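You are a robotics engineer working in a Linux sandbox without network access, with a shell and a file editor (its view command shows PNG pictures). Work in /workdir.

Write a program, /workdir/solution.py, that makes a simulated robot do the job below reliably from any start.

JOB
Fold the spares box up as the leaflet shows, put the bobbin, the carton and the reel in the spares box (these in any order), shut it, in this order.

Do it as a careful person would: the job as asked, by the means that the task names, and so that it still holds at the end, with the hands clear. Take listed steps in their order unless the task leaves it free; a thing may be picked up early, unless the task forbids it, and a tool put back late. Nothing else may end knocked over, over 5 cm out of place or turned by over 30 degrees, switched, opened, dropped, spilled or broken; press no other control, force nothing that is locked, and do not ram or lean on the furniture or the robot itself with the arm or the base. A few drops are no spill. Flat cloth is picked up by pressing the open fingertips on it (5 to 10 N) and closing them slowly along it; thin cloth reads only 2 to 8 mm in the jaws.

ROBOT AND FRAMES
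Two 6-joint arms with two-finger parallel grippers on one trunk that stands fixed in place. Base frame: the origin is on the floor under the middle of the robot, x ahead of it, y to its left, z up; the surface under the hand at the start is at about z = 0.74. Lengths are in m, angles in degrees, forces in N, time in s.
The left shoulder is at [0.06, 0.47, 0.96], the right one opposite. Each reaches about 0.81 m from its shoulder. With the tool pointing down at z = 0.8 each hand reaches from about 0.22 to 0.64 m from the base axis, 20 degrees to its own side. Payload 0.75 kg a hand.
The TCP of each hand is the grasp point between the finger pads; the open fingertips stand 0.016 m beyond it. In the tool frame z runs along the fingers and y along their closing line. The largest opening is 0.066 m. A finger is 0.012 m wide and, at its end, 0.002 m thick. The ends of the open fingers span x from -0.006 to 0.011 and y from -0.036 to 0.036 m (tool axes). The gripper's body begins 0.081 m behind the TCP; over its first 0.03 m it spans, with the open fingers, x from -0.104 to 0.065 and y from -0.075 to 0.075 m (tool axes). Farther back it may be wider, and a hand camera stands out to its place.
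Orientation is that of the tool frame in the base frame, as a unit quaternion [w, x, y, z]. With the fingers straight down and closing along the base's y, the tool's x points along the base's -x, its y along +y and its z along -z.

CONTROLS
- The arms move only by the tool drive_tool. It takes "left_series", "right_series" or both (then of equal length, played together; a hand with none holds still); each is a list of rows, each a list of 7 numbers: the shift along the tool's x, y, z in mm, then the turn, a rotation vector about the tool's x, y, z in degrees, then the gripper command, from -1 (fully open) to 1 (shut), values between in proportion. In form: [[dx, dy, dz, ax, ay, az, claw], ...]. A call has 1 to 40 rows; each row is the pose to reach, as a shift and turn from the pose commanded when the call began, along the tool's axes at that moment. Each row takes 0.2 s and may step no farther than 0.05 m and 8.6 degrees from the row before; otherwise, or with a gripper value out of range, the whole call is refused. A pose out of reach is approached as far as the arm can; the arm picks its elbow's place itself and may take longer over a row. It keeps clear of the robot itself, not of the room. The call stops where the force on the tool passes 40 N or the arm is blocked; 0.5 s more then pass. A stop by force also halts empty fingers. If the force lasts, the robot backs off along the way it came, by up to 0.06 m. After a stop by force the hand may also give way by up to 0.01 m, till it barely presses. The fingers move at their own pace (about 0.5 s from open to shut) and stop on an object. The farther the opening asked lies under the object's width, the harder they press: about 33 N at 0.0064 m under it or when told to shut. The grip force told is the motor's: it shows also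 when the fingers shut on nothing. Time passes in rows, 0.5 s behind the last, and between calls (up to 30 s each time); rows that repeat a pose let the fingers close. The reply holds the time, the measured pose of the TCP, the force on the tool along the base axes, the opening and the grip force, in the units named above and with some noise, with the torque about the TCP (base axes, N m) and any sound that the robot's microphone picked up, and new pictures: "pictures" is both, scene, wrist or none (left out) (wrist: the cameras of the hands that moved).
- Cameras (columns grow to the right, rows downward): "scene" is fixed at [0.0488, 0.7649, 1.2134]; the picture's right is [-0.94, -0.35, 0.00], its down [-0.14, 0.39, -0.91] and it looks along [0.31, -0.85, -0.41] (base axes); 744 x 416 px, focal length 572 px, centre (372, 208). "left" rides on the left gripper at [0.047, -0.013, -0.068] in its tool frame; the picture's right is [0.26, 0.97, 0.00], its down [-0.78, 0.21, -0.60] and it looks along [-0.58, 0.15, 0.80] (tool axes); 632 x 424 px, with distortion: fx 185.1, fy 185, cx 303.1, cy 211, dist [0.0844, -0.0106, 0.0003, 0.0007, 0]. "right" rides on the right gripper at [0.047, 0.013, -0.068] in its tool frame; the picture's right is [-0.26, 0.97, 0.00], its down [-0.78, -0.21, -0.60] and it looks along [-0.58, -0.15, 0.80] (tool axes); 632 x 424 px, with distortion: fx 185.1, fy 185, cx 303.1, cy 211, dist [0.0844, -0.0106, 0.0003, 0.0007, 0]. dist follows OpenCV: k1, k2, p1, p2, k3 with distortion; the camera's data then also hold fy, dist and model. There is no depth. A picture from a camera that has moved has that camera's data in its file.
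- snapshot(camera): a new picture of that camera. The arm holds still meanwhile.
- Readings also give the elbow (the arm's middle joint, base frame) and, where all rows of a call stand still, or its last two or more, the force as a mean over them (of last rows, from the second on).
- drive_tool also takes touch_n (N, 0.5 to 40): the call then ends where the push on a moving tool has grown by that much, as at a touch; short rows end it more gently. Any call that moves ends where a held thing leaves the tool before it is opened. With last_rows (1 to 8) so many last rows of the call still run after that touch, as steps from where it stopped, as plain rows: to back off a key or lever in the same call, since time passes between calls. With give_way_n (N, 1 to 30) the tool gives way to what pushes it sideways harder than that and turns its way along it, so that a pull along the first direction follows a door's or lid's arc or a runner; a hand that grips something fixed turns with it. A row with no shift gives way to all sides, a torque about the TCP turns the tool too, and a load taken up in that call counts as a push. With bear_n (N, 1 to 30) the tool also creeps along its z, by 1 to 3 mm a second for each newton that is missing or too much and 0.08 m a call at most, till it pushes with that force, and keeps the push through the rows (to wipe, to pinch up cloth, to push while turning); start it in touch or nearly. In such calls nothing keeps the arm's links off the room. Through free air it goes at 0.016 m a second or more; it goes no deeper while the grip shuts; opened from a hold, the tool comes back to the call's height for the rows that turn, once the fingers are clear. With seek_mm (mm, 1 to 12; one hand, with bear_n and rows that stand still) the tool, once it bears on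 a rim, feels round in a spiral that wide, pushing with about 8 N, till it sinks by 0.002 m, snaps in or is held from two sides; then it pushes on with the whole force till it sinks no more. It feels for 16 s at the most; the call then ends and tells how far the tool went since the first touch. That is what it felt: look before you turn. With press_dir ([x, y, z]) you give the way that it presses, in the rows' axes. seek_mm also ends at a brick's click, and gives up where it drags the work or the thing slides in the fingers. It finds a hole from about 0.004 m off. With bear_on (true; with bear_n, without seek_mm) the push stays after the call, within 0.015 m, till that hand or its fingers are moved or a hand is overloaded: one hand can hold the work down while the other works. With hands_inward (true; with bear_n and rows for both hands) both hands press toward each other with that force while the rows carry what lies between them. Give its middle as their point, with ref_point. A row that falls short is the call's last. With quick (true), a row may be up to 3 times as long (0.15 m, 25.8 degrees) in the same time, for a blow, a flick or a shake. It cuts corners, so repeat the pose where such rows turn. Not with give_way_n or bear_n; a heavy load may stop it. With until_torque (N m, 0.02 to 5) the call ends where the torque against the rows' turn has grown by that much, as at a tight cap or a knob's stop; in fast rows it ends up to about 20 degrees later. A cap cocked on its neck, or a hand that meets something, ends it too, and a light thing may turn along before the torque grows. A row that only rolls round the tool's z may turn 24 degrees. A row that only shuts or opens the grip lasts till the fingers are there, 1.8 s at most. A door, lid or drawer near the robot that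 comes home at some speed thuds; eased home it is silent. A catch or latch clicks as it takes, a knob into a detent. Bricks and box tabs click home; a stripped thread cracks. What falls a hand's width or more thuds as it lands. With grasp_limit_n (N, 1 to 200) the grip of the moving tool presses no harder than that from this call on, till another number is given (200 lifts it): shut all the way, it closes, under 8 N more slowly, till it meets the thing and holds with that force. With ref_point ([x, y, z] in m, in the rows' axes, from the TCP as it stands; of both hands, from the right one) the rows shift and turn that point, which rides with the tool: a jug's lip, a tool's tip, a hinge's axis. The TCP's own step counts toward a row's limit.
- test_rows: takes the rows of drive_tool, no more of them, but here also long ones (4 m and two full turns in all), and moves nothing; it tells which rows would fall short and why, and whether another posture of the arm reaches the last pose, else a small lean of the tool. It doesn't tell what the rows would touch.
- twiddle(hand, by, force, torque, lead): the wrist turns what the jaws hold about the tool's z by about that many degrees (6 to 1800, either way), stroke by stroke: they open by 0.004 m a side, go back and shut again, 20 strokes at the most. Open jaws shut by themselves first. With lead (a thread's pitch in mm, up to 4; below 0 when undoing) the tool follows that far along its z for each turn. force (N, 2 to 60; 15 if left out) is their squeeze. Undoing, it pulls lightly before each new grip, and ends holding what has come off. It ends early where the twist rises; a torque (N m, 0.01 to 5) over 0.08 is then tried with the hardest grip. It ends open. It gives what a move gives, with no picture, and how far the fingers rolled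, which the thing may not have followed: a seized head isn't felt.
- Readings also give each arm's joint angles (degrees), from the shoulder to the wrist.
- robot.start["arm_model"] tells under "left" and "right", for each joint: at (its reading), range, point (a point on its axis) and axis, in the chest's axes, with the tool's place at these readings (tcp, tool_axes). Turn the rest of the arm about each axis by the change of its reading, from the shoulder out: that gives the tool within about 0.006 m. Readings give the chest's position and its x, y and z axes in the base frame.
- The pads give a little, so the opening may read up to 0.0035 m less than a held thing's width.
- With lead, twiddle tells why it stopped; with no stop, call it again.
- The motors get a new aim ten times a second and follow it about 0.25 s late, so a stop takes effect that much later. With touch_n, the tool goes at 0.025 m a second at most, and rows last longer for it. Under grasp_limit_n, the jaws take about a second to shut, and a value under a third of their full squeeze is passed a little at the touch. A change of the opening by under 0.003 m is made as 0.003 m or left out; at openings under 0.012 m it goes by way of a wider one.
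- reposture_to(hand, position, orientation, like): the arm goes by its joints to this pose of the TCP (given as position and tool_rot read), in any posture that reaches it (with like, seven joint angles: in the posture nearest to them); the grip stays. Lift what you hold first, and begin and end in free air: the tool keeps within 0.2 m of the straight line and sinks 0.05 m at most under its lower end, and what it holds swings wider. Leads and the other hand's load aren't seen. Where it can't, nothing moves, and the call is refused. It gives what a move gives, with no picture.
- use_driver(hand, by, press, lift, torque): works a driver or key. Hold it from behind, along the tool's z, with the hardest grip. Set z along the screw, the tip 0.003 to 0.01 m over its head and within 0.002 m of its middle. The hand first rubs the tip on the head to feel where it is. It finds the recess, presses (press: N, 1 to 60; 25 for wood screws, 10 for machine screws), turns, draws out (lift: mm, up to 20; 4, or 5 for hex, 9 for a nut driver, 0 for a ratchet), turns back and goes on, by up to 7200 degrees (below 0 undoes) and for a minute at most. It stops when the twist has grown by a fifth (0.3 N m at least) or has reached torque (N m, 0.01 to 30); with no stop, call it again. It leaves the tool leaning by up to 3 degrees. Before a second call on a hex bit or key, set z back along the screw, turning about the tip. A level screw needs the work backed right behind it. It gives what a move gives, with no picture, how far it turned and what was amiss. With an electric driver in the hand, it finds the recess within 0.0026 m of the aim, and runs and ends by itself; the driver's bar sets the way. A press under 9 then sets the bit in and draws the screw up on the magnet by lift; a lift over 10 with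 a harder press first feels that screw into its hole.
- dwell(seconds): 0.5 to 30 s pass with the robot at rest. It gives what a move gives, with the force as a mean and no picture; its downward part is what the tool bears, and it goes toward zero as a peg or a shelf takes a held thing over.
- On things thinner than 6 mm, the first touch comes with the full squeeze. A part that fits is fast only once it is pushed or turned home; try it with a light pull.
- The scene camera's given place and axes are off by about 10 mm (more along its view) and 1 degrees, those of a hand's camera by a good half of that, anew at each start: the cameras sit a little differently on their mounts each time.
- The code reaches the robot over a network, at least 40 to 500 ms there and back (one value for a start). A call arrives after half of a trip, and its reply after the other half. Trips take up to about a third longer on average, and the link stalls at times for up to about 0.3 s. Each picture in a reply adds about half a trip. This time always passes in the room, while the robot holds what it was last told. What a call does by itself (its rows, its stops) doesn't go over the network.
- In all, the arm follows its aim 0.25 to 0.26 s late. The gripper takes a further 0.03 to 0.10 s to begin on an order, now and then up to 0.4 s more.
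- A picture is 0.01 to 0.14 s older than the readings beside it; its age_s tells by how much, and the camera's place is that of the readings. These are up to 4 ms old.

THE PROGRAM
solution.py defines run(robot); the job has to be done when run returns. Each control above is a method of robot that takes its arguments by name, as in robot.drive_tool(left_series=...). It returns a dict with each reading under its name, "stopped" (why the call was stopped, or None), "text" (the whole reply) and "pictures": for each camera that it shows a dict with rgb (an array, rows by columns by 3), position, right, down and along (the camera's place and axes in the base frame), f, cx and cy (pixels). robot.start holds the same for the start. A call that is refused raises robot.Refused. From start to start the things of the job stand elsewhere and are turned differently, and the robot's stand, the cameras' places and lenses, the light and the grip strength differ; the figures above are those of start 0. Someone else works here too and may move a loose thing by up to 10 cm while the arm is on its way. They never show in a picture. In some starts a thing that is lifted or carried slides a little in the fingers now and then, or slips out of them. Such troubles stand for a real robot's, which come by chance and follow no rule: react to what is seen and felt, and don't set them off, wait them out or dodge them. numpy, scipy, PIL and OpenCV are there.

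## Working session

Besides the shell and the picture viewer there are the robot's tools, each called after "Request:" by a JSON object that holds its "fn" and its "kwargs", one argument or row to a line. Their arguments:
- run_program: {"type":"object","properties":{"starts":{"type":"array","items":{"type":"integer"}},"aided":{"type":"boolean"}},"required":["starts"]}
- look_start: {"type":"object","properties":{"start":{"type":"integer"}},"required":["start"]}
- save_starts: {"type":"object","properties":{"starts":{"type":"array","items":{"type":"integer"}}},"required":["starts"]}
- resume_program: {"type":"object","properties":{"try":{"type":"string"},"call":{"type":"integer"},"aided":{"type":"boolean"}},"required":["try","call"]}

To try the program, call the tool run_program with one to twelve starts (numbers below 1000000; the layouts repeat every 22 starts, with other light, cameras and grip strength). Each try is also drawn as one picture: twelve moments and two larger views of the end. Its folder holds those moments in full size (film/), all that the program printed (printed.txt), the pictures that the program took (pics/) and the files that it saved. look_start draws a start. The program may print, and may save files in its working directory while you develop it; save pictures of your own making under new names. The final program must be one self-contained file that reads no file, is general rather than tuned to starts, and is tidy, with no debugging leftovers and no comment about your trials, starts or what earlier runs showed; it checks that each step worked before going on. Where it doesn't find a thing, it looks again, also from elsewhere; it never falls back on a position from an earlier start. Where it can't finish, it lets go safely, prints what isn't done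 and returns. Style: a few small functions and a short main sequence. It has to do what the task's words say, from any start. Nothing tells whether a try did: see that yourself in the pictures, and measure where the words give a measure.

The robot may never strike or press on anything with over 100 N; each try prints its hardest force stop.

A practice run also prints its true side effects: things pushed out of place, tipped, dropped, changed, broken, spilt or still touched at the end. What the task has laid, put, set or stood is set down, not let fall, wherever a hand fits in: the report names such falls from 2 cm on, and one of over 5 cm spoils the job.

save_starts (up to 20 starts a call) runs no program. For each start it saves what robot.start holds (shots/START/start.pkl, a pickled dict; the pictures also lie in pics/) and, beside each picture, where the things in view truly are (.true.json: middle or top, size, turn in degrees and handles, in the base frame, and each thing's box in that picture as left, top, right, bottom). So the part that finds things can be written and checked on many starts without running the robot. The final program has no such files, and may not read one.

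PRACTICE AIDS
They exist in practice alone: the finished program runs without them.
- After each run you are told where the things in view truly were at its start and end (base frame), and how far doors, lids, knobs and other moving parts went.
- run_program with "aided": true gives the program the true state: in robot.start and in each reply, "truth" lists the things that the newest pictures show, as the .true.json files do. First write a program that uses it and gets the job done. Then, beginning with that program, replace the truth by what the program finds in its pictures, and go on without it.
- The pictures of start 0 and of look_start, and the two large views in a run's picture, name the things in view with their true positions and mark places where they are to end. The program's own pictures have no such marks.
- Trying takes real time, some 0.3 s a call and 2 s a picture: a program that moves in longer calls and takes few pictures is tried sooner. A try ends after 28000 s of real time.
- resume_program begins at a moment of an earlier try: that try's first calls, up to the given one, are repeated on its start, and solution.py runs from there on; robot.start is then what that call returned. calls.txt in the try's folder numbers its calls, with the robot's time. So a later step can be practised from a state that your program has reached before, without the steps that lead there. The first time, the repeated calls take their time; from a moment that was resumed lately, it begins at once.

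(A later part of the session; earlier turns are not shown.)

```bash
cd /workdir; cat src/j_shut.py; wc solution.py; grep -n "RESUME" -A25 dev/d.py | head -80
```

```text
# ---- Shutting

def guide(rig, u, z, ahead, press=0):
    """A waypoint for the fingers that hold the front wall down and, leaning over it, are a ramp for the flap."""
    return rig.at((u, -rig.near * 20, z), lean(-rig.near, 8, ahead), 0, force=(press / 4, 0, -press))


def on_lid(rig, u, z, inward=34, ahead=0, press=0):
    return lid_finger(rig, rig.near, u, 35, z, inward, ahead, (-2 if press else 0, 0, -press))


def hold_front(rig, side):
    holder = rig.arms[-side]
    rig.fly({-side: guide(rig, -75, 85, 35), side: lid_finger(rig, side, 150, 130, 85, 45, -20)})
    look(rig)
    rig.settle({-side: guide(rig, -58, 62, 35)})
    rig.move({-side: [guide(rig, -58, 56, 35), guide(rig, -58, 52, 35, 16)]}, hold=1)
    if holder.pose()[0][2] < holder.aimed()[0][2] - 7:
        raise Trouble("the fingers have missed the front wall")


def swing_lid(rig, side):
    """Reaches behind the lid and swings it over until its flap meets the guiding fingers."""
    axes, origin = rig.box.frames()["lid"]
    u, _, z = rig.box.local(origin + axes @ (155, 0, -30))
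    way = [lid_finger(rig, side, max(u, 130), v, min(z, 75), inward, -25) for v, inward in ((115, 45), (50, 40))]
    rig.move({side: way + [on_lid(rig, 120, 82, 36, -25)]}, pace=15)
    for point in ((97, 82, 36, -25), (72, 84, 36, -25), (50, 86, 34, -15), (28, 90, 34, -5)):
        rig.move({side: [on_lid(rig, *point)]}, pace=8)
    rig.move({side: [on_lid(rig, 25, 87)], -side: [guide(rig, -58, 51, 22, 16)]}, pace=8)


def tuck_flap(rig, side):
    """Pushes the lid down, harder each time, until the flap has slid in behind the front wall."""
    for more in (0, 4, 8):
        rig.move({side: [on_lid(rig, 23, 85)], -side: [guide(rig, -58, 50, 10, 16)]}, pace=8)
        for (u, z, press), ramp in (((17, 78, 2), (-58, 50, 13)), ((12, 67, 4), (-59, 51, 20)), ((9, 58, 6), (-61, 52, 32))):
            rig.move({side: [on_lid(rig, u, z, press=press + more)], -side: [guide(rig, *ramp, 16)]}, pace=4)
        if rig.arms[side].pose()[0][2] < rig.arms[side].aimed()[0][2] + 4:
            return
    rig.move({side: [on_lid(rig, *point) for point in ((28, 90), (60, 105, 36, -15), (120, 105, 36, -25))]}, pace=10)
    raise Trouble("the flap has not gone in")


def press_lid(rig, side):
    """Presses the lid flush with one fingertip, while the other one comes to rest on the front wall."""
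    def astride(z, press=0):
        return rig.at((-48, -side * 35, z), lean(-side, 30, 0, -side * Y), 30, force=Z * -press)

    rig.move({-side: [guide(rig, *point) for point in ((-64, 53, 32), (-75, 62, 32), (-75, 85, 25))] + [astride(85)]})
    rig.settle({-side: astride(70)})
    rig.move({-side: [astride(52), astride(48, 12)]}, pace=5, hold=2)
    rig.move({side: [on_lid(rig, 9, 60), on_lid(rig, 14, 90)]}, pace=10)
    rig.wait(5)
    rig.move({-side: [astride(50), astride(90)]}, pace=10)
    rig.wait(5)


def shut(rig):
    bring(rig, 360)
    for step in (hold_front, swing_lid, tuck_flap, press_lid):
        step(rig, rig.near)
    check(rig, {"back wall": (80, 88, 97), "lid": (85, 94, 104)})
 1637 10008 79069 solution.py
3:MOCK=False; RESUME=None; _SPY=[]
4-np.set_printoptions(precision=1, suppress=True, linewidth=170)
5-def log(*a):
6-    if MOCK: print(*a); return
7-    with open('log.txt','a') as f: print(*a,file=f)
8-def truth(r): return {t['name'].replace('spares box ','').replace('lid wing','wing').replace('lid flap','flap'):t for t in r.get('truth',[])}
9-def t_angles(r): return {k:t['now'] for k,t in truth(r).items() if 'now' in t}
10-def short(k): return ''.join(w[0] for w in k.split()).upper() if k not in('lid','flap') else k
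11-def t_box(r):
12-    T=truth(r); a=[];b=[]
13-    for k,p in (('left side',(0,76.3)),('right side',(0,-76.3)),('front wall',(-66.4,0)),('back wall',(66.6,0))):
14-        if k in T: a.append(p); b.append(T[k]['pivot'][:2])
15-    if len(a)<2: return None
16-    a=np.array(a); b=np.array(b)*1000; A=a-a.mean(0); Bb=b-b.mean(0)
17-    yaw=np.degrees(np.arctan2((A[:,0]*Bb[:,1]-A[:,1]*Bb[:,0]).sum(),(A*Bb).sum())); B=turn(Z*yaw)
18-    return Box.lying(*(b.mean(0)-B[:2,:2]@a.mean(0)),yaw,t_angles(r))
19-def ints(v): return ' '.join(str(int(round(c))) for c in v)
20-class Spy:
21-    def __init__(s,robot): s.robot=robot; s.start=robot.start; s.Refused=robot.Refused; s.n=0; s.r=robot.start; s.shots=[]; s.an={}; s.rig=None; s.gauge=np.zeros(3); s.states=[]; s.count=0; s.skip=0; s.k={}; s.servo=[]
22-    def call(s,f,**k):
23-        if s.__dict__.get('head') and not MOCK: log(s.head); s.head=None
24-        r=getattr(s.robot,f)(**k); s.n+=1; s.time=r.get('time_s',s.__dict__.get('time'))
25-        if f!='snapshot': s.r=r; s.k=k
26-        elif not MOCK:
27-            h=LEFT if k['camera']=='left' else RIGHT
28-            s.shots.append(dict(n=s.n,side=h,pic={a:b for a,b in r['pictures'][k['camera']].items() if a!='rgb'},joints=s.rig.arms[h].joints,gap=s.rig.arms[h].gap,truth=r.get('truth',[])+s.r.get('truth',[]),tag=where(),box=s.rig.box.__dict__.copy(),cal=s.rig.arms[h].errors,bench=s.rig.bench.get(h)))
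--
73:    if RESUME:
74:        st=min([x for r in ([RESUME] if isinstance(RESUME,str) else RESUME) for x in pickle.load(open('/workdir/runs/%s/states.pkl'%r,'rb'))],key=lambda x:abs(x['time']-robot.start['time_s'])); log('resume',st['n'],st['time'],robot.start['time_s'])
75-        s.n,s.skip,s.gauge=st['n'],st['count'],st['gauge']; g.box=Box(**st['box']); g.items,g.bench=st['items'],st['bench']; g.depth,g.lane,g.near=st.get('lane',(np.full(MAP.shape[:2],99.),25,LEFT))
76-        for h in NAME: g.arms[h].__dict__.update(st['arms'][h])
77-Rig.__init__=_init
78-_old_achieve=achieve
79-def achieve(g,step,*a,**k):
80-    s=g.robot; s.count+=1
81-    if s.count<=s.skip: return
82-    n0=s.n; s.head=f"== {step.__name__} {' '.join(map(str,a))} (resume at {s.n}) spot {ints(g.box.spot)}"
83-    out=_old_achieve(g,step,*a,**k)
84-    if MOCK or s.n==n0: return out
85-    if step.__name__=='survey':
86-        b=t_box(s.r)
87-        if b: s.gauge=b.spot-g.box.spot; log('lane',g.lane,'edge',bench_edge(g.depth),'gauge',s.gauge,'items',{n:ints(p[0][:2]) for n,p in g.items.items()})
88-    s.states.append(copy.deepcopy(dict(n=s.n,time=s.time,count=s.count,gauge=s.gauge,box=g.box.__dict__,items=g.items,bench=g.bench,lane=(g.depth,g.lane,g.near),arms={h:a.__dict__ for h,a in g.arms.items()}))); pickle.dump(s.states,open('states.pkl','wb'))
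89-    return out
90-_old_track=track; _old_fit=fit; _fits=[]
91-def fit(*a):
92-    out=_old_fit(*a); _fits.append(out[1]); return out
93-def track(g,views,expected):
94-    s=g.robot; before=g.box.spot; del _fits[:]
95-    try: _old_track(g,views,expected)
96-    finally:
97-        s.shots[-1]['expected']=expected; s.shots[-1]['nviews']=len(views); s.shots[-1]['after']=g.box.__dict__.copy()
98-        b=t_box(s.r); msg=f"  see {_fits} d[{ints(g.box.spot-before)}]"
99-        if b: msg+=f" err{(g.box.spot+s.gauge-b.spot).round(1)} "+' '.join(f"{short(k)}:{g.box.angles.get(k,0):.0f}/{v:.0f}" for k,v in b.angles.items() if k in expected or abs(g.box.angles.get(k,0)-v)>8)
```

Request:
{"fn": "resume_program", "kwargs": {
  "try": "057_start71",
  "call": 340,
  "aided": true
}}

```text
start 71: the program ran to its end; ended at 872 s after 31 calls; force stops 0; side effects: none; picture: runs/067_start71/film.png
truly, at the start (base frame, m): spares box middle [0.301, 0.076, 0.741], turned -110.0 degrees; bobbin middle [0.317, 0.292, 0.749], turned -86.0 degrees; spares box inside top [0.302, 0.075, 0.743], turned -110.0 degrees; carton middle [0.511, 0.257, 0.748], turned -52.0 degrees; reel middle [0.408, -0.142, 0.749], turned -59.0 degrees; spares box right side middle [0.267, -0.018, 0.741], turned to -0.0 degrees (shut 90.0, open 0.0); spares box right back ear middle [0.351, -0.047, 0.741], turned to 0.0 degrees (shut 90.0, open 0.0); spares box right front ear middle [0.181, 0.013, 0.741], turned to -0.0 degrees (shut 90.0, open 0.0); spares box back wall middle [0.385, 0.046, 0.741], turned to -0.0 degrees (shut 90.0, open 0.0); spares box right lid wing middle [0.437, -0.067, 0.741], turned to 0.0 degrees (shut 90.0, open 0.0); spares box front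 wall middle [0.217, 0.106, 0.741], turned to -0.0 degrees (shut 90.0, open 0.0); spares box lid middle [0.464, 0.018, 0.741], turned to -0.0 degrees (shut 90.0, open 0.0); spares box wall top middle [0.192, 0.115, 0.741], turned to -0.0 degrees (shut 90.0, open 0.0); spares box left side middle [0.334, 0.169, 0.741], turned to -0.0 degrees (shut 90.0, open 0.0); spares box inner wall middle [0.168, 0.123, 0.741], turned to 0.0 degrees (shut 90.0, open 0.0); spares box left back ear middle [0.418, 0.139, 0.741], turned to 0.0 degrees (shut 90.0, open 0.0)
truly, at the end (base frame, m): spares box middle [0.377, 0.026, 0.741], turned -87.0 degrees; spares box left lid wing middle [0.378, 0.096, 0.772], turned to 96.9 degrees (shut 90.0, open 0.0); spares box left side middle [0.374, 0.103, 0.764], turned to 89.1 degrees (shut 90.0, open 0.0); spares box right lid wing middle [0.384, -0.043, 0.772], turned to 100.3 degrees (shut 90.0, open 0.0); spares box right side middle [0.381, -0.05, 0.764], turned to 89.8 degrees (shut 90.0, open 0.0); spares box lid middle [0.384, 0.027, 0.788], turned to 91.1 degrees (shut 90.0, open 0.0); spares box wall top middle [0.314, 0.023, 0.787], turned to 85.0 degrees (shut 90.0, open 0.0); spares box back wall middle [0.445, 0.029, 0.764], turned to 87.1 degrees (shut 90.0, open 0.0); spares box lid flap middle [0.322, 0.024, 0.772], turned to 88.1 degrees (shut 90.0, open 0.0); spares box inner wall middle [0.318, 0.023, 0.765], turned to 94.1 degrees (shut 90.0, open 0.0); spares box front wall middle [0.31, 0.023, 0.764], turned to 89.4 degrees (shut 90.0, open 0.0); box leaflet middle [0.728, 0.053, 0.873], turned -87.0 degrees
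truly, parts that move: spares box right side turns from 90 (shut) to 0 (open) degrees: -0 at the start, -0 to 89.8 on the way, 89.8 at the end; spares box right back ear turns from 90 (shut) to 0 (open) degrees: 0 at the start, 0 to 90.5 on the way, 89.4 at the end; spares box right front ear turns from 90 (shut) to 0 (open) degrees: -0 at the start, -0 to -0 on the way, -0 at the end; spares box back wall turns from 90 (shut) to 0 (open) degrees: -0 at the start, -0 to 90.6 on the way, 87.1 at the end; spares box right lid wing turns from 90 (shut) to 0 (open) degrees: 0 at the start, 0 to 100.4 on the way, 100.3 at the end; spares box front wall turns from 90 (shut) to 0 (open) degrees: -0 at the start, -0 to 90.6 on the way, 89.4 at the end; spares box lid turns from 90 (shut) to 0 (open) degrees: -0 at the start, -0 to 91.1 on the way, 91.1 at the end; spares box wall top turns from 90 (shut) to 0 (open) degrees: -0 at the start, -0 to 85 on the way, 85 at the end
The box is folded, filled and shut.
```

```bash
cd /workdir; grep -a "after\|resume" runs/067_start71/log.txt | tail; tail -25 runs/067_start71/log.txt | cut -c1-220; cat runs/067_start71/printed.txt
```

```text
resume 340 723.4 724.2
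== shut  (resume at 340) spot 370 29 1
   after {'lid': 91.1, 'BW': 87.1, 'flap': 88.1}
   after {'lid': 91.1, 'BW': 87.1, 'flap': 88.1}
   after {'lid': 91.1, 'BW': 87.1, 'flap': 88.1}
350 t741 swing_lid<shut l:e[2 1 -1]F[7 -5 -1]w0.0 lid=48 
351 t742 swing_lid<shut l:e[3 -1 3]F[8 -5 0]w0.0 r:e[3 -1 0]F[-1 2 9]w0.0 flap=82 
352 t744 tuck_flap<shut l:e[5 0 5]F[8 -3 1]w0.0 r:e[3 -1 -1]F[-3 -4 14]w0.0 flap=102 
353 t745 tuck_flap<shut l:e[2 -2 6]F[5 -1 4]w0.0 r:e[3 -2 0]F[4 11 8]w0.0 flap=105 lid=56 
354 t747 tuck_flap<shut l:e[-2 -1 -1]F[3 -1 5]w0.0 r:e[3 -3 -1]F[2 8 10]w0.0 lid=74 
355 t748 tuck_flap<shut l:e[-5 0 -8]F[0 1 3]w0.0 r:e[1 -4 -1]F[0 2 7]w0.0 flap=92 lid=88 
356 t753 press_lid<shut r:e[2 0 2]F[-3 -4 2]w31.0 box[0 -1 2]  
357 t755 settle<press_lid r:e[3 -2 3]F[1 1 2]w31.0 box[0 -1 2]  
358 t757 press_lid<shut r:e[1 -1 4]F[-5 -10 22]w31.3 box[0 -1 2] lid=91 
359 t759 press_lid<shut l:e[1 0 -4]F[-1 0 -4]w0.0  
360 t765 wait<press_lid  
361 t767 press_lid<shut r:e[1 -1 -3]F[-1 -1 -5]w31.0 flap=88 BW=87 
362 t773 wait<press_lid  
363 t776 fly<park l:e[-2 3 -5]F[4 -2 -4]w65.8 r:e[2 -1 1]F[-1 1 -5]w66.0  
  item carton not found in 2 views
  item bobbin not found in 2 views
  item reel not found in 2 views
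  see [264] d[0 0 1] err[ 0.  -0.2  0.2] lid:90/91 BW:88/87 flap:74/88
366 t809 wait<shut_box LFE=90 
   after {'lid': 91.1, 'BW': 87.1, 'flap': 88.1}
368 t840 wait<shut_box  
   after {'lid': 91.1, 'BW': 87.1, 'flap': 88.1}
370 t872 wait<shut_box  
   after {'lid': 91.1, 'BW': 87.1, 'flap': 88.1}
PRINT The box is folded, filled and shut.
The box is folded, filled and shut.
```

View /workdir/runs/067_start71/film.png

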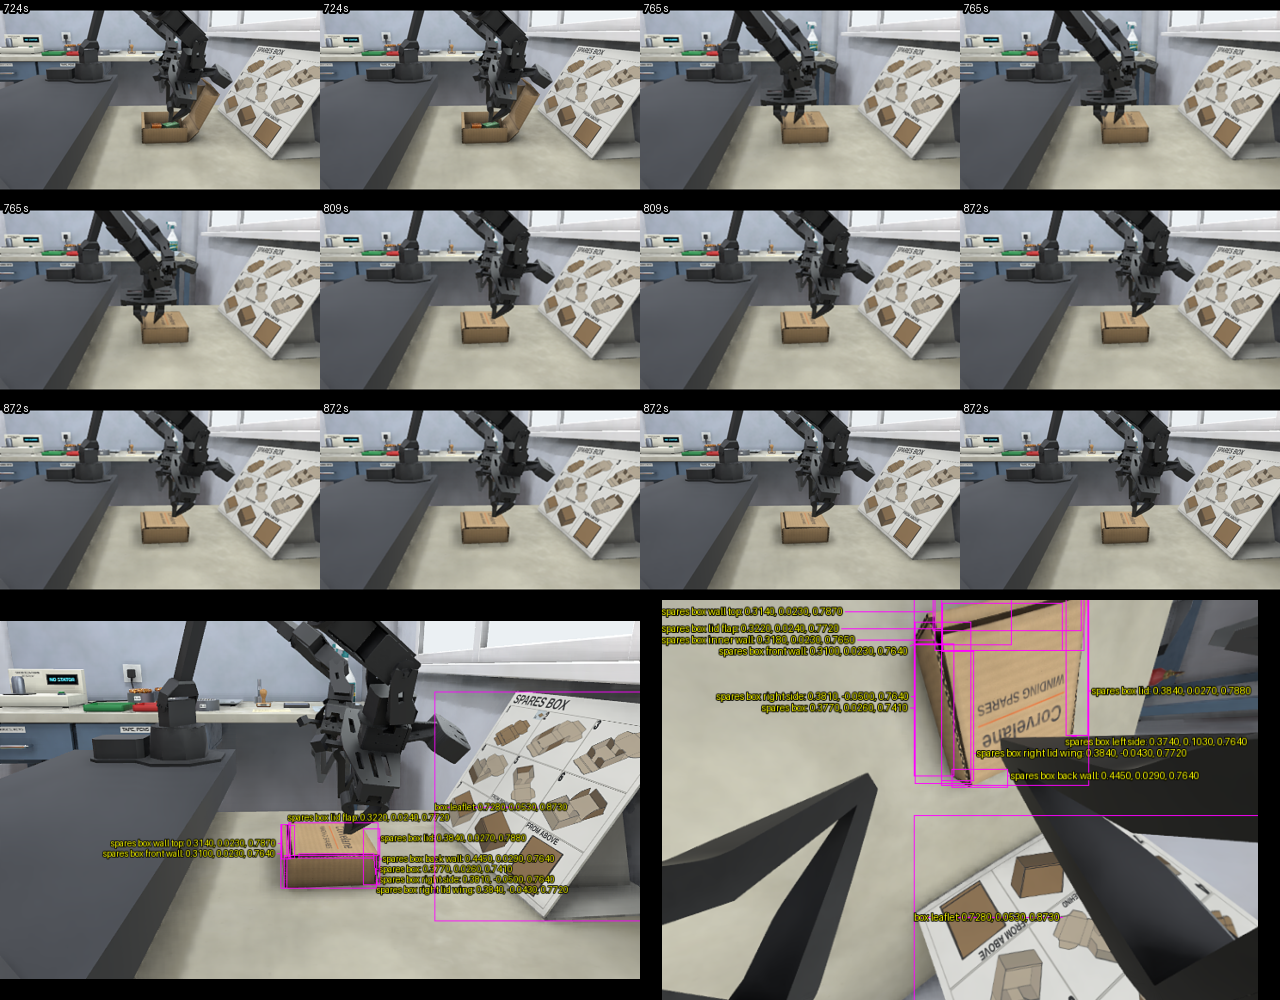

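Request:
{"fn": "resume_program", "kwargs": {
  "try": "057_start66",
  "call": 310,
  "aided": true
}}

```text
start 66: the program ran to its end; ended at 745 s after 31 calls; force stops 0; side effects: none; picture: runs/068_start66/film.png
truly, at the start (base frame, m): spares box middle [0.295, 0.066, 0.741], turned -120.0 degrees; bobbin middle [0.475, 0.286, 0.749], turned 149.0 degrees; spares box inside top [0.297, 0.065, 0.743], turned -120.0 degrees; carton middle [0.437, 0.209, 0.748], turned -83.0 degrees; reel middle [0.265, -0.218, 0.749], turned 119.0 degrees; spares box right back ear middle [0.323, -0.064, 0.741], turned to 0.0 degrees (shut 90.0, open 0.0); spares box right lid wing middle [0.404, -0.098, 0.741], turned to 0.0 degrees (shut 90.0, open 0.0); spares box back wall middle [0.373, 0.022, 0.741], turned to -0.0 degrees (shut 90.0, open 0.0); spares box lid middle [0.446, -0.02, 0.741], turned to -0.0 degrees (shut 90.0, open 0.0); spares box right side middle [0.246, -0.02, 0.741], turned to -0.0 degrees (shut 90.0, open 0.0); spares box lid flap middle [0.515, -0.06, 0.741], turned to 0.0 degrees (shut 90.0, open 0.0); spares box left side middle [0.345, 0.152, 0.741], turned to -0.0 degrees (shut 90.0, open 0.0); spares box left lid wing middle [0.492, 0.056, 0.741], turned to 0.0 degrees (shut 90.0, open 0.0); spares box left back ear middle [0.421, 0.108, 0.741], turned to 0.0 degrees (shut 90.0, open 0.0); spares box left front ear middle [0.265, 0.198, 0.741], turned to -0.0 degrees (shut 90.0, open 0.0); spares box front wall middle [0.218, 0.11, 0.741], turned to -0.0 degrees (shut 90.0, open 0.0)
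truly, at the end (base frame, m): spares box middle [0.362, 0.032, 0.741], turned -88.0 degrees; spares box inside top [0.364, 0.032, 0.743], turned -88.0 degrees; spares box left lid wing middle [0.364, 0.101, 0.77], turned to 99.0 degrees (shut 90.0, open 0.0); spares box left side middle [0.359, 0.109, 0.764], turned to 89.5 degrees (shut 90.0, open 0.0); spares box right lid wing middle [0.369, -0.037, 0.77], turned to 100.0 degrees (shut 90.0, open 0.0); spares box right side middle [0.365, -0.045, 0.764], turned to 89.5 degrees (shut 90.0, open 0.0); spares box lid middle [0.369, 0.032, 0.786], turned to 92.9 degrees (shut 90.0, open 0.0); spares box wall top middle [0.298, 0.03, 0.787], turned to 87.3 degrees (shut 90.0, open 0.0); spares box lid flap middle [0.307, 0.03, 0.768], turned to 86.6 degrees (shut 90.0, open 0.0); spares box back wall middle [0.43, 0.035, 0.764], turned to 87.3 degrees (shut 90.0, open 0.0); spares box inner wall middle [0.302, 0.03, 0.765], turned to 91.8 degrees (shut 90.0, open 0.0); spares box front wall middle [0.295, 0.029, 0.764], turned to 89.3 degrees (shut 90.0, open 0.0); box leaflet middle [0.726, -0.006, 0.873], turned -92.0 degrees
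truly, parts that move: spares box right back ear turns from 90 (shut) to 0 (open) degrees: 0 at the start, -3.7 to 154.6 on the way, 90.1 at the end; spares box right lid wing turns from 90 (shut) to 0 (open) degrees: 0 at the start, 0 to 172 on the way, 100 at the end; spares box back wall turns from 90 (shut) to 0 (open) degrees: -0 at the start, -1.2 to 90.7 on the way, 87.3 at the end; spares box lid turns from 90 (shut) to 0 (open) degrees: -0 at the start, -0.3 to 92.9 on the way, 92.9 at the end; spares box right side turns from 90 (shut) to 0 (open) degrees: -0 at the start, -0 to 136.2 on the way, 89.5 at the end; spares box lid flap turns from 90 (shut) to 0 (open) degrees: 0 at the start, 0 to 126.1 on the way, 86.6 at the end; spares box left side turns from 90 (shut) to 0 (open) degrees: -0 at the start, -0 to 137.1 on the way, 89.5 at the end; spares box left lid wing turns from 90 (shut) to 0 (open) degrees: 0 at the start, 0 to 172 on the way, 99 at the end
The box is folded, filled and shut.
```

Request:
{"fn": "resume_program", "kwargs": {
  "try": "057_start75",
  "call": 339,
  "aided": true
}}

```text
start 75: the program ran to its end; ended at 849 s after 31 calls; force stops 0; side effects: none; picture: runs/069_start75/film.png
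truly, at the start (base frame, m): spares box middle [0.32, -0.062, 0.741], turned -105.0 degrees; bobbin middle [0.414, 0.096, 0.749], turned -72.0 degrees; spares box inside top [0.322, -0.062, 0.743], turned -105.0 degrees; carton middle [0.553, 0.052, 0.748], turned -173.0 degrees; reel middle [0.284, -0.242, 0.749], turned 171.0 degrees; spares box right lid wing middle [0.467, -0.193, 0.741], turned to 0.0 degrees (shut 90.0, open 0.0); spares box right back ear middle [0.38, -0.18, 0.741], turned to 0.0 degrees (shut 90.0, open 0.0); spares box lid middle [0.487, -0.107, 0.741], turned to -0.0 degrees (shut 90.0, open 0.0); spares box right side middle [0.294, -0.157, 0.741], turned to -0.0 degrees (shut 90.0, open 0.0); spares box back wall middle [0.406, -0.085, 0.741], turned to -0.0 degrees (shut 90.0, open 0.0); spares box lid flap middle [0.564, -0.128, 0.741], turned to 0.0 degrees (shut 90.0, open 0.0); spares box left front ear middle [0.258, 0.058, 0.741], turned to -0.0 degrees (shut 90.0, open 0.0); spares box left side middle [0.346, 0.034, 0.741], turned to -0.0 degrees (shut 90.0, open 0.0); spares box front wall middle [0.234, -0.038, 0.741], turned to -0.0 degrees (shut 90.0, open 0.0); spares box left lid wing middle [0.513, -0.022, 0.741], turned to 0.0 degrees (shut 90.0, open 0.0); spares box wall top middle [0.209, -0.031, 0.741], turned to -0.0 degrees (shut 90.0, open 0.0)
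truly, at the end (base frame, m): spares box middle [0.359, -0.037, 0.741], turned -93.0 degrees; spares box inside top [0.36, -0.037, 0.743], turned -93.0 degrees; spares box right lid wing middle [0.359, -0.106, 0.77], turned to 100.7 degrees (shut 90.0, open 0.0); spares box right side middle [0.355, -0.114, 0.764], turned to 89.2 degrees (shut 90.0, open 0.0); spares box left lid wing middle [0.367, 0.032, 0.77], turned to 100.2 degrees (shut 90.0, open 0.0); spares box left side middle [0.363, 0.039, 0.764], turned to 90.0 degrees (shut 90.0, open 0.0); spares box lid middle [0.366, -0.038, 0.786], turned to 93.0 degrees (shut 90.0, open 0.0); spares box wall top middle [0.295, -0.034, 0.787], turned to 84.6 degrees (shut 90.0, open 0.0); spares box back wall middle [0.426, -0.041, 0.764], turned to 87.3 degrees (shut 90.0, open 0.0); spares box lid flap middle [0.303, -0.034, 0.768], turned to 86.5 degrees (shut 90.0, open 0.0); spares box inner wall middle [0.299, -0.034, 0.765], turned to 94.5 degrees (shut 90.0, open 0.0); spares box front wall middle [0.292, -0.034, 0.764], turned to 89.4 degrees (shut 90.0, open 0.0); box leaflet middle [0.726, -0.089, 0.873], turned -86.0 degrees
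truly, parts that move: spares box right lid wing turns from 90 (shut) to 0 (open) degrees: 0 at the start, 0 to 172 on the way, 100.7 at the end; spares box right back ear turns from 90 (shut) to 0 (open) degrees: 0 at the start, -7.5 to 153 on the way, 89.3 at the end; spares box lid turns from 90 (shut) to 0 (open) degrees: -0 at the start, -0.5 to 93.1 on the way, 93 at the end; spares box right side turns from 90 (shut) to 0 (open) degrees: -0 at the start, -0 to 138.1 on the way, 89.2 at the end; spares box back wall turns from 90 (shut) to 0 (open) degrees: -0 at the start, -1.4 to 90.7 on the way, 87.3 at the end; spares box lid flap turns from 90 (shut) to 0 (open) degrees: 0 at the start, 0 to 126.7 on the way, 86.5 at the end; spares box left front ear turns from 90 (shut) to 0 (open) degrees: -0 at the start, -4.2 to 154.1 on the way, 89.6 at the end; spares box left side turns from 90 (shut) to 0 (open) degrees: -0 at the start, -0 to 136.5 on the way, 90 at the end
The box is folded, filled and shut.
```

Request:
{"fn": "resume_program", "kwargs": {
  "try": "057_start77",
  "call": 342,
  "aided": true
}}

```text
start 77: the program ran to its end; ended at 892 s after 31 calls; force stops 0; side effects: none; picture: runs/070_start77/film.png
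truly, at the start (base frame, m): spares box middle [0.362, -0.086, 0.741], turned -106.0 degrees; bobbin middle [0.611, 0.12, 0.749], turned -8.0 degrees; spares box inside top [0.364, -0.086, 0.743], turned -106.0 degrees; carton middle [0.432, 0.134, 0.748], turned -72.0 degrees; reel middle [0.436, -0.312, 0.749], turned 69.0 degrees; spares box right side middle [0.335, -0.181, 0.741], turned to -0.0 degrees (shut 90.0, open 0.0); spares box right back ear middle [0.421, -0.205, 0.741], turned to 0.0 degrees (shut 90.0, open 0.0); spares box left front ear middle [0.301, 0.035, 0.741], turned to -0.0 degrees (shut 90.0, open 0.0); spares box back wall middle [0.448, -0.11, 0.741], turned to -0.0 degrees (shut 90.0, open 0.0); spares box left side middle [0.39, 0.01, 0.741], turned to -0.0 degrees (shut 90.0, open 0.0); spares box right front ear middle [0.247, -0.156, 0.741], turned to -0.0 degrees (shut 90.0, open 0.0); spares box right lid wing middle [0.508, -0.219, 0.741], turned to 0.0 degrees (shut 90.0, open 0.0); spares box front wall middle [0.277, -0.061, 0.741], turned to -0.0 degrees (shut 90.0, open 0.0); spares box lid middle [0.529, -0.133, 0.741], turned to -0.0 degrees (shut 90.0, open 0.0); spares box wall top middle [0.252, -0.054, 0.741], turned to -0.0 degrees (shut 90.0, open 0.0); spares box left back ear middle [0.475, -0.015, 0.741], turned to 0.0 degrees (shut 90.0, open 0.0)
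truly, at the end (base frame, m): spares box middle [0.347, -0.04, 0.741], turned -96.0 degrees; spares box inside top [0.349, -0.04, 0.743], turned -96.0 degrees; spares box right lid wing middle [0.345, -0.109, 0.77], turned to 100.7 degrees (shut 90.0, open 0.0); spares box right side middle [0.34, -0.117, 0.764], turned to 89.4 degrees (shut 90.0, open 0.0); spares box left lid wing middle [0.358, 0.029, 0.77], turned to 98.5 degrees (shut 90.0, open 0.0); spares box left side middle [0.354, 0.036, 0.764], turned to 89.7 degrees (shut 90.0, open 0.0); spares box lid middle [0.354, -0.041, 0.786], turned to 93.0 degrees (shut 90.0, open 0.0); spares box back wall middle [0.414, -0.047, 0.764], turned to 87.3 degrees (shut 90.0, open 0.0); spares box wall top middle [0.284, -0.034, 0.787], turned to 86.8 degrees (shut 90.0, open 0.0); spares box lid flap middle [0.292, -0.035, 0.768], turned to 86.6 degrees (shut 90.0, open 0.0); spares box inner wall middle [0.288, -0.034, 0.765], turned to 92.3 degrees (shut 90.0, open 0.0); spares box front wall middle [0.28, -0.034, 0.764], turned to 89.3 degrees (shut 90.0, open 0.0); box leaflet middle [0.774, -0.063, 0.873], turned -89.0 degrees
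truly, parts that move: spares box right side turns from 90 (shut) to 0 (open) degrees: -0 at the start, -0 to 135.8 on the way, 89.4 at the end; spares box right back ear turns from 90 (shut) to 0 (open) degrees: 0 at the start, -2.9 to 154.1 on the way, 89.5 at the end; spares box left front ear turns from 90 (shut) to 0 (open) degrees: -0 at the start, -3.2 to 152 on the way, 89.6 at the end; spares box back wall turns from 90 (shut) to 0 (open) degrees: -0 at the start, -1.7 to 90.6 on the way, 87.3 at the end; spares box left side turns from 90 (shut) to 0 (open) degrees: -0 at the start, -0 to 136 on the way, 89.7 at the end; spares box right front ear turns from 90 (shut) to 0 (open) degrees: -0 at the start, -2.9 to 154 on the way, 89.6 at the end; spares box right lid wing turns from 90 (shut) to 0 (open) degrees: 0 at the start, 0 to 172 on the way, 100.7 at the end; spares box front wall turns from 90 (shut) to 0 (open) degrees: -0 at the start, -0 to 90.7 on the way, 89.3 at the end
The box is folded, filled and shut.
```

```bash
cd /workdir; for r in 068_start66 069_start75 070_start77; do echo $r; grep -a "after\|press_lid\|tuck\|see" runs/$r/log.txt | cut -c1-170; done; cat dev/s4.py
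```

```text
068_start66
  see [190] d[-1 0 1] err[-1.1  0.1  0.4] 
322 t620 tuck_flap<shut l:e[7 0 10]F[8 -4 1]w0.0 r:e[4 -1 -2]F[-4 -8 15]w0.0 lid=44 flap=102 
323 t622 tuck_flap<shut l:e[1 -1 9]F[4 -1 6]w0.0 r:e[4 -1 -2]F[4 9 7]w0.0 flap=106 lid=55 
324 t623 tuck_flap<shut l:e[-3 0 -2]F[3 -1 4]w0.0 r:e[2 -1 -2]F[1 7 8]w0.0 lid=75 
325 t624 tuck_flap<shut l:e[-4 1 -5]F[2 -2 4]w0.0 r:e[1 -3 -2]F[-1 4 8]w0.0 flap=94 lid=85 
326 t629 press_lid<shut r:e[2 4 5]F[-2 -4 2]w30.9  
327 t630 settle<press_lid r:e[2 3 4]F[2 3 3]w30.9  
328 t632 press_lid<shut r:e[1 -3 2]F[0 -7 23]w31.5 lid=92 flap=88 
329 t634 press_lid<shut l:e[0 0 0]F[-1 0 -4]w0.0  
330 t640 wait<press_lid  
331 t642 press_lid<shut r:e[0 -1 -2]F[-1 -1 -5]w30.9 BW=87 
332 t648 wait<press_lid  
  see [387] d[1 1 0] err[-0.7 -0.3 -0.4] lid:91/93 flap:65/87 BW:88/87
   after {'lid': 92.9, 'flap': 86.6, 'BW': 87.3}
   after {'lid': 92.9, 'flap': 86.6, 'BW': 87.3}
   after {'lid': 92.9, 'flap': 86.6, 'BW': 87.3}
069_start75
  see [165] d[0 0 -1] err[-0.3 -0.6 -0.7] 
351 t721 tuck_flap<shut l:e[3 0 -1]F[-5 5 16]w0.0 r:e[8 1 9]F[9 4 2]w0.0 flap=99 
352 t722 tuck_flap<shut l:e[2 1 0]F[4 -9 9]w0.0 r:e[3 4 10]F[4 1 6]w0.0 lid=54 flap=102 
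353 t724 tuck_flap<shut l:e[2 1 0]F[4 -8 11]w0.0 r:e[-1 1 -2]F[2 1 4]w0.0 flap=105 lid=75 
354 t725 tuck_flap<shut l:e[1 3 -1]F[1 -6 10]w0.0 r:e[-2 0 -5]F[3 3 4]w0.0 flap=94 lid=86 
355 t730 press_lid<shut l:e[-1 -1 1]F[-4 5 1]w30.5  
356 t731 settle<press_lid l:e[0 0 0]F[1 -1 3]w30.5  
357 t734 press_lid<shut l:e[1 2 4]F[-3 6 23]w30.9 lid=92 flap=87 
358 t736 press_lid<shut r:e[0 0 -1]F[-1 0 -4]w0.0  
359 t741 wait<press_lid  
360 t744 press_lid<shut l:e[1 1 -4]F[0 0 -4]w30.5  
361 t749 wait<press_lid  
  see [340] d[-1 0 -1] err[-0.6  0.1 -0.3] lid:91/93 BW:88/87
   after {'lid': 93.0, 'BW': 87.3}
   after {'lid': 93.0, 'BW': 87.3}
   after {'lid': 93.0, 'BW': 87.3}
070_start77
  see [131] d[0 0 -1] err[-1.  -1.1 -0.5] 
354 t763 tuck_flap<shut l:e[2 2 0]F[-3 3 15]w0.0 r:e[5 0 7]F[8 4 1]w0.0 box[-2 1 -2] lid=43 flap=99 bobbin=(321,-9,752,-3,0) carton=(377,-11,751,4,0) 
355 t764 tuck_flap<shut l:e[0 3 0]F[5 -11 9]w0.0 r:e[3 1 9]F[5 1 5]w0.0 box[-5 0 -4] lid=50 flap=102 reel=(347,-76,752,6,0) 
356 t766 tuck_flap<shut l:e[0 4 0]F[3 -7 10]w0.0 r:e[-2 1 0]F[3 1 2]w0.0 box[-6 0 -4] flap=106 lid=71 
357 t767 tuck_flap<shut l:e[-2 4 0]F[-1 -2 8]w0.0 r:e[-4 -1 -5]F[2 2 4]w0.0 box[-5 0 -4] flap=93 lid=86 
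358 t772 press_lid<shut l:e[-4 0 2]F[-5 5 1]w31.0 box[-5 0 -4]  
359 t774 settle<press_lid l:e[-2 -1 2]F[2 -2 2]w31.0 box[-5 0 -4]  
360 t776 press_lid<shut l:e[0 1 4]F[-2 5 19]w31.0 box[-5 -1 -4] lid=92 flap=87 
361 t778 press_lid<shut r:e[0 1 -1]F[-1 1 -4]w0.0 box[-5 -1 -4]  
362 t784 wait<press_lid box[-5 -1 -4]  
363 t786 press_lid<shut l:e[-2 2 -1]F[0 1 -5]w31.0 box[-6 0 -4]  
364 t792 wait<press_lid box[-6 0 -4]  
  see [302] d[-5 -1 -4] err[ 1.2 -0.5  0.4] lid:89/93 BW:90/87
   after {'lid': 93.0, 'BW': 87.3}
   after {'lid': 93.0, 'BW': 87.3}
   after {'lid': 93.0, 'BW': 87.3}
import sys,glob,cv2,numpy as np
tiles=[]
for run in sys.argv[1:]:
    f=sorted(x for x in glob.glob(run+'/pics/*.png'))
    a=cv2.imread(f[-6])[0:300,150:470]; b=cv2.imread(f[-5])[0:300,140:460]; c=cv2.imread(f[-2])[0:300,150:470]
    t=cv2.resize(np.hstack([a,b,c]),None,fx=.66,fy=.66,interpolation=cv2.INTER_AREA); cv2.putText(t,run.split('start')[1],(4,190),0,.6,(0,255,255),2); tiles.append(t)
if len(tiles)%2: tiles.append(tiles[0]*0)
cv2.imwrite('/tmp/s.png',np.vstack([np.hstack(tiles[i:i+2]) for i in range(0,len(tiles),2)]))
```

```bash
cd /workdir; ./b; grep -n "RESUME\|truth\|log(\|pickle\|open(" solution.py; python3 -m pyflakes solution.py 2>/dev/null; wc solution.py; rm -rf src_071; cp -r src src_071; cp solution.py dev/final_071.py
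```

```text
322:        self.log = np.log(cv2.GaussianBlur(rgb, (0, 0), 0.8) + 8)
 1501  9412 70766 solution.py
```

Request:
{"fn": "run_program", "kwargs": {
  "starts": [1011,1012,1013,1014,1015,1016,1017,1018,1019,1020,1021]
}}

```text
start 1011: the program ran to its end; ended at 748 s after 375 calls; force stops 0; side effects: none; picture: runs/071_start1011/film.png
truly, at the start (base frame, m): spares box middle [0.381, 0.055, 0.741], turned -102.0 degrees; bobbin middle [0.604, 0.227, 0.749], turned 31.0 degrees; spares box inside top [0.383, 0.055, 0.743], turned -102.0 degrees; carton middle [0.48, 0.208, 0.748], turned 164.0 degrees; reel middle [0.336, -0.149, 0.749], turned 156.0 degrees; spares box left front ear middle [0.312, 0.171, 0.741], turned to -0.0 degrees (shut 90.0, open 0.0); spares box left side middle [0.402, 0.152, 0.741], turned to -0.0 degrees (shut 90.0, open 0.0); spares box right side middle [0.36, -0.042, 0.741], turned to -0.0 degrees (shut 90.0, open 0.0); spares box right front ear middle [0.27, -0.022, 0.741], turned to -0.0 degrees (shut 90.0, open 0.0); spares box left back ear middle [0.489, 0.133, 0.741], turned to 0.0 degrees (shut 90.0, open 0.0); spares box right back ear middle [0.447, -0.06, 0.741], turned to 0.0 degrees (shut 90.0, open 0.0); spares box front wall middle [0.294, 0.074, 0.741], turned to -0.0 degrees (shut 90.0, open 0.0); spares box wall top middle [0.269, 0.079, 0.741], turned to -0.0 degrees (shut 90.0, open 0.0); spares box inner wall middle [0.244, 0.085, 0.741], turned to -0.0 degrees (shut 90.0, open 0.0); spares box back wall middle [0.468, 0.036, 0.741], turned to -0.0 degrees (shut 90.0, open 0.0); spares box right lid wing middle [0.534, -0.069, 0.741], turned to 0.0 degrees (shut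 90.0, open 0.0)
truly, at the end (base frame, m): spares box middle [0.352, 0.04, 0.741], turned -85.0 degrees; spares box left lid wing middle [0.35, 0.109, 0.771], turned to 100.1 degrees (shut 90.0, open 0.0); spares box left side middle [0.345, 0.116, 0.764], turned to 89.2 degrees (shut 90.0, open 0.0); spares box right lid wing middle [0.362, -0.029, 0.771], turned to 100.0 degrees (shut 90.0, open 0.0); spares box right side middle [0.359, -0.037, 0.764], turned to 89.9 degrees (shut 90.0, open 0.0); spares box lid middle [0.359, 0.04, 0.787], turned to 92.1 degrees (shut 90.0, open 0.0); spares box back wall middle [0.419, 0.046, 0.764], turned to 87.2 degrees (shut 90.0, open 0.0); spares box wall top middle [0.288, 0.034, 0.787], turned to 87.3 degrees (shut 90.0, open 0.0); spares box lid flap middle [0.297, 0.035, 0.77], turned to 87.3 degrees (shut 90.0, open 0.0); spares box inner wall middle [0.292, 0.034, 0.765], turned to 91.8 degrees (shut 90.0, open 0.0); spares box front wall middle [0.285, 0.034, 0.764], turned to 89.3 degrees (shut 90.0, open 0.0)
truly, parts that move: spares box left front ear turns from 90 (shut) to 0 (open) degrees: -0 at the start, -13.3 to 152.5 on the way, 89.6 at the end; spares box left side turns from 90 (shut) to 0 (open) degrees: -0 at the start, -0 to 140.8 on the way, 89.2 at the end; spares box right side turns from 90 (shut) to 0 (open) degrees: -0 at the start, -0 to 136.5 on the way, 89.9 at the end; spares box right front ear turns from 90 (shut) to 0 (open) degrees: -0 at the start, -4.3 to 154.9 on the way, 89.6 at the end; spares box left back ear turns from 90 (shut) to 0 (open) degrees: 0 at the start, -13.3 to 151.8 on the way, 89.3 at the end; spares box right back ear turns from 90 (shut) to 0 (open) degrees: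 0 at the start, -4.3 to 154.1 on the way, 89.4 at the end; spares box front wall turns from 90 (shut) to 0 (open) degrees: -0 at the start, -0.1 to 90.7 on the way, 89.3 at the end; spares box wall top turns from 90 (shut) to 0 (open) degrees: -0 at the start, -0 to 98.2 on the way, 87.3 at the end
The box is folded, filled and shut.

start 1012: the program ran to its end; ended at 645 s after 354 calls; force stops 0; side effects: none; picture: runs/071_start1012/film.png
truly, at the start (base frame, m): spares box middle [0.295, 0.066, 0.741], turned -120.0 degrees; bobbin middle [0.475, 0.286, 0.749], turned 149.0 degrees; spares box inside top [0.297, 0.065, 0.743], turned -120.0 degrees; carton middle [0.437, 0.209, 0.748], turned -83.0 degrees; reel middle [0.265, -0.218, 0.749], turned 119.0 degrees; spares box left side middle [0.345, 0.152, 0.741], turned to -0.0 degrees (shut 90.0, open 0.0); spares box left front ear middle [0.265, 0.198, 0.741], turned to -0.0 degrees (shut 90.0, open 0.0); spares box right back ear middle [0.323, -0.064, 0.741], turned to 0.0 degrees (shut 90.0, open 0.0); spares box left back ear middle [0.421, 0.108, 0.741], turned to 0.0 degrees (shut 90.0, open 0.0); spares box right lid wing middle [0.404, -0.098, 0.741], turned to 0.0 degrees (shut 90.0, open 0.0); spares box back wall middle [0.373, 0.022, 0.741], turned to -0.0 degrees (shut 90.0, open 0.0); spares box lid middle [0.446, -0.02, 0.741], turned to -0.0 degrees (shut 90.0, open 0.0); spares box right side middle [0.246, -0.02, 0.741], turned to -0.0 degrees (shut 90.0, open 0.0); spares box front wall middle [0.218, 0.11, 0.741], turned to -0.0 degrees (shut 90.0, open 0.0); spares box wall top middle [0.195, 0.123, 0.741], turned to -0.0 degrees (shut 90.0, open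 0.0); spares box inner wall middle [0.173, 0.136, 0.741], turned to 0.0 degrees (shut 90.0, open 0.0)
truly, at the end (base frame, m): spares box middle [0.362, 0.029, 0.741], turned -86.0 degrees; spares box left lid wing middle [0.362, 0.099, 0.77], turned to 99.7 degrees (shut 90.0, open 0.0); spares box left side middle [0.357, 0.106, 0.764], turned to 89.6 degrees (shut 90.0, open 0.0); spares box right lid wing middle [0.371, -0.04, 0.77], turned to 99.7 degrees (shut 90.0, open 0.0); spares box right side middle [0.367, -0.047, 0.764], turned to 89.1 degrees (shut 90.0, open 0.0); spares box lid middle [0.369, 0.03, 0.787], turned to 92.5 degrees (shut 90.0, open 0.0); spares box wall top middle [0.299, 0.025, 0.787], turned to 85.2 degrees (shut 90.0, open 0.0); spares box back wall middle [0.43, 0.034, 0.764], turned to 87.2 degrees (shut 90.0, open 0.0); spares box lid flap middle [0.307, 0.026, 0.769], turned to 87.0 degrees (shut 90.0, open 0.0); spares box inner wall middle [0.302, 0.025, 0.765], turned to 93.8 degrees (shut 90.0, open 0.0); spares box front wall middle [0.295, 0.025, 0.764], turned to 89.4 degrees (shut 90.0, open 0.0); box leaflet middle [0.726, -0.006, 0.873], turned -92.0 degrees
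truly, parts that move: spares box left side turns from 90 (shut) to 0 (open) degrees: -0 at the start, -0 to 138.1 on the way, 89.6 at the end; spares box left front ear turns from 90 (shut) to 0 (open) degrees: -0 at the start, -7.6 to 153.9 on the way, 89.6 at the end; spares box right back ear turns from 90 (shut) to 0 (open) degrees: 0 at the start, -4.8 to 155.2 on the way, 89.5 at the end; spares box left back ear turns from 90 (shut) to 0 (open) degrees: 0 at the start, -7.6 to 152.9 on the way, 89.5 at the end; spares box right lid wing turns from 90 (shut) to 0 (open) degrees: 0 at the start, 0 to 172 on the way, 99.7 at the end; spares box back wall turns from 90 (shut) to 0 (open) degrees: -0 at the start, -1.7 to 90.7 on the way, 87.2 at the end; spares box lid turns from 90 (shut) to 0 (open) degrees: -0 at the start, -0.5 to 92.5 on the way, 92.5 at the end; spares box right side turns from 90 (shut) to 0 (open) degrees: -0 at the start, -0.1 to 136.8 on the way, 89.1 at the end
The box is folded, filled and shut.

start 1013: the program ran to its end; ended at 819 s after 365 calls; force stops 0; side effects: none; picture: runs/071_start1013/film.png
truly, at the start (base frame, m): spares box middle [0.328, -0.018, 0.741], turned -109.0 degrees; bobbin middle [0.329, 0.17, 0.749], turned 24.0 degrees; spares box inside top [0.33, -0.019, 0.743], turned -109.0 degrees; carton middle [0.521, 0.118, 0.748], turned -159.0 degrees; reel middle [0.379, -0.206, 0.749], turned -42.0 degrees; spares box right side middle [0.296, -0.112, 0.741], turned to -0.0 degrees (shut 90.0, open 0.0); spares box right back ear middle [0.38, -0.141, 0.741], turned to 0.0 degrees (shut 90.0, open 0.0); spares box back wall middle [0.413, -0.047, 0.741], turned to -0.0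 degrees (shut 90.0, open 0.0); spares box left side middle [0.36, 0.075, 0.741], turned to -0.0 degrees (shut 90.0, open 0.0); spares box left front ear middle [0.273, 0.105, 0.741], turned to -0.0 degrees (shut 90.0, open 0.0); spares box right front ear middle [0.209, -0.082, 0.741], turned to -0.0 degrees (shut 90.0, open 0.0); spares box right lid wing middle [0.466, -0.159, 0.741], turned to 0.0 degrees (shut 90.0, open 0.0); spares box front wall middle [0.244, 0.01, 0.741], turned to -0.0 degrees (shut 90.0, open 0.0); spares box left back ear middle [0.444, 0.046, 0.741], turned to 0.0 degrees (shut 90.0, open 0.0); spares box lid middle [0.492, -0.075, 0.741], turned to -0.0 degrees (shut 90.0, open 0.0); spares box wall top middle [0.219, 0.019, 0.741], turned to -0.0 degrees (shut 90.0, open 0.0)
truly, at the end (base frame, m): spares box middle [0.357, 0.024, 0.741], turned -87.0 degrees; spares box inside top [0.358, 0.024, 0.743], turned -87.0 degrees; spares box left lid wing middle [0.357, 0.093, 0.769], turned to 100.4 degrees (shut 90.0, open 0.0); spares box left side middle [0.353, 0.101, 0.764], turned to 89.6 degrees (shut 90.0, open 0.0); spares box right lid wing middle [0.363, -0.045, 0.769], turned to 100.3 degrees (shut 90.0, open 0.0); spares box right side middle [0.36, -0.053, 0.764], turned to 89.1 degrees (shut 90.0, open 0.0); spares box right front ear middle [0.296, -0.027, 0.764], turned to 89.6 degrees (shut 90.0, open 0.0); spares box lid middle [0.363, 0.024, 0.786], turned to 91.7 degrees (shut 90.0, open 0.0); spares box wall top middle [0.293, 0.021, 0.787], turned to 85.1 degrees (shut 90.0, open 0.0); spares box back wall middle [0.424, 0.027, 0.764], turned to 88.8 degrees (shut 90.0, open 0.0); spares box lid flap middle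 [0.301, 0.021, 0.767], turned to 88.2 degrees (shut 90.0, open 0.0); spares box inner wall middle [0.297, 0.021, 0.765], turned to 93.9 degrees (shut 90.0, open 0.0); spares box front wall middle [0.29, 0.021, 0.764], turned to 89.4 degrees (shut 90.0, open 0.0); box leaflet middle [0.728, 0.016, 0.873], turned -87.0 degrees
truly, parts that move: spares box right side turns from 90 (shut) to 0 (open) degrees: -0 at the start, -0 to 137.2 on the way, 89.1 at the end; spares box right back ear turns from 90 (shut) to 0 (open) degrees: 0 at the start, -5.6 to 152.3 on the way, 89.5 at the end; spares box back wall turns from 90 (shut) to 0 (open) degrees: -0 at the start, -3.4 to 90.6 on the way, 88.8 at the end; spares box left side turns from 90 (shut) to 0 (open) degrees: -0 at the start, -0.1 to 137.2 on the way, 89.6 at the end; spares box left front ear turns from 90 (shut) to 0 (open) degrees: -0 at the start, -5.8 to 152.7 on the way, 89.6 at the end; spares box right front ear turns from 90 (shut) to 0 (open) degrees: -0 at the start, -5.6 to 154 on the way, 89.6 at the end; spares box right lid wing turns from 90 (shut) to 0 (open) degrees: 0 at the start, 0 to 172 on the way, 100.3 at the end; spares box front wall turns from 90 (shut) to 0 (open) degrees: -0 at the start, -0 to 90.7 on the way, 89.4 at the end
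Went wrong: pack reel: the reel is not in the fingers
The box is folded, filled and shut.

start 1014: the program ran to its end; ended at 659 s after 329 calls; force stops 0; side effects: none; picture: runs/071_start1014/film.png
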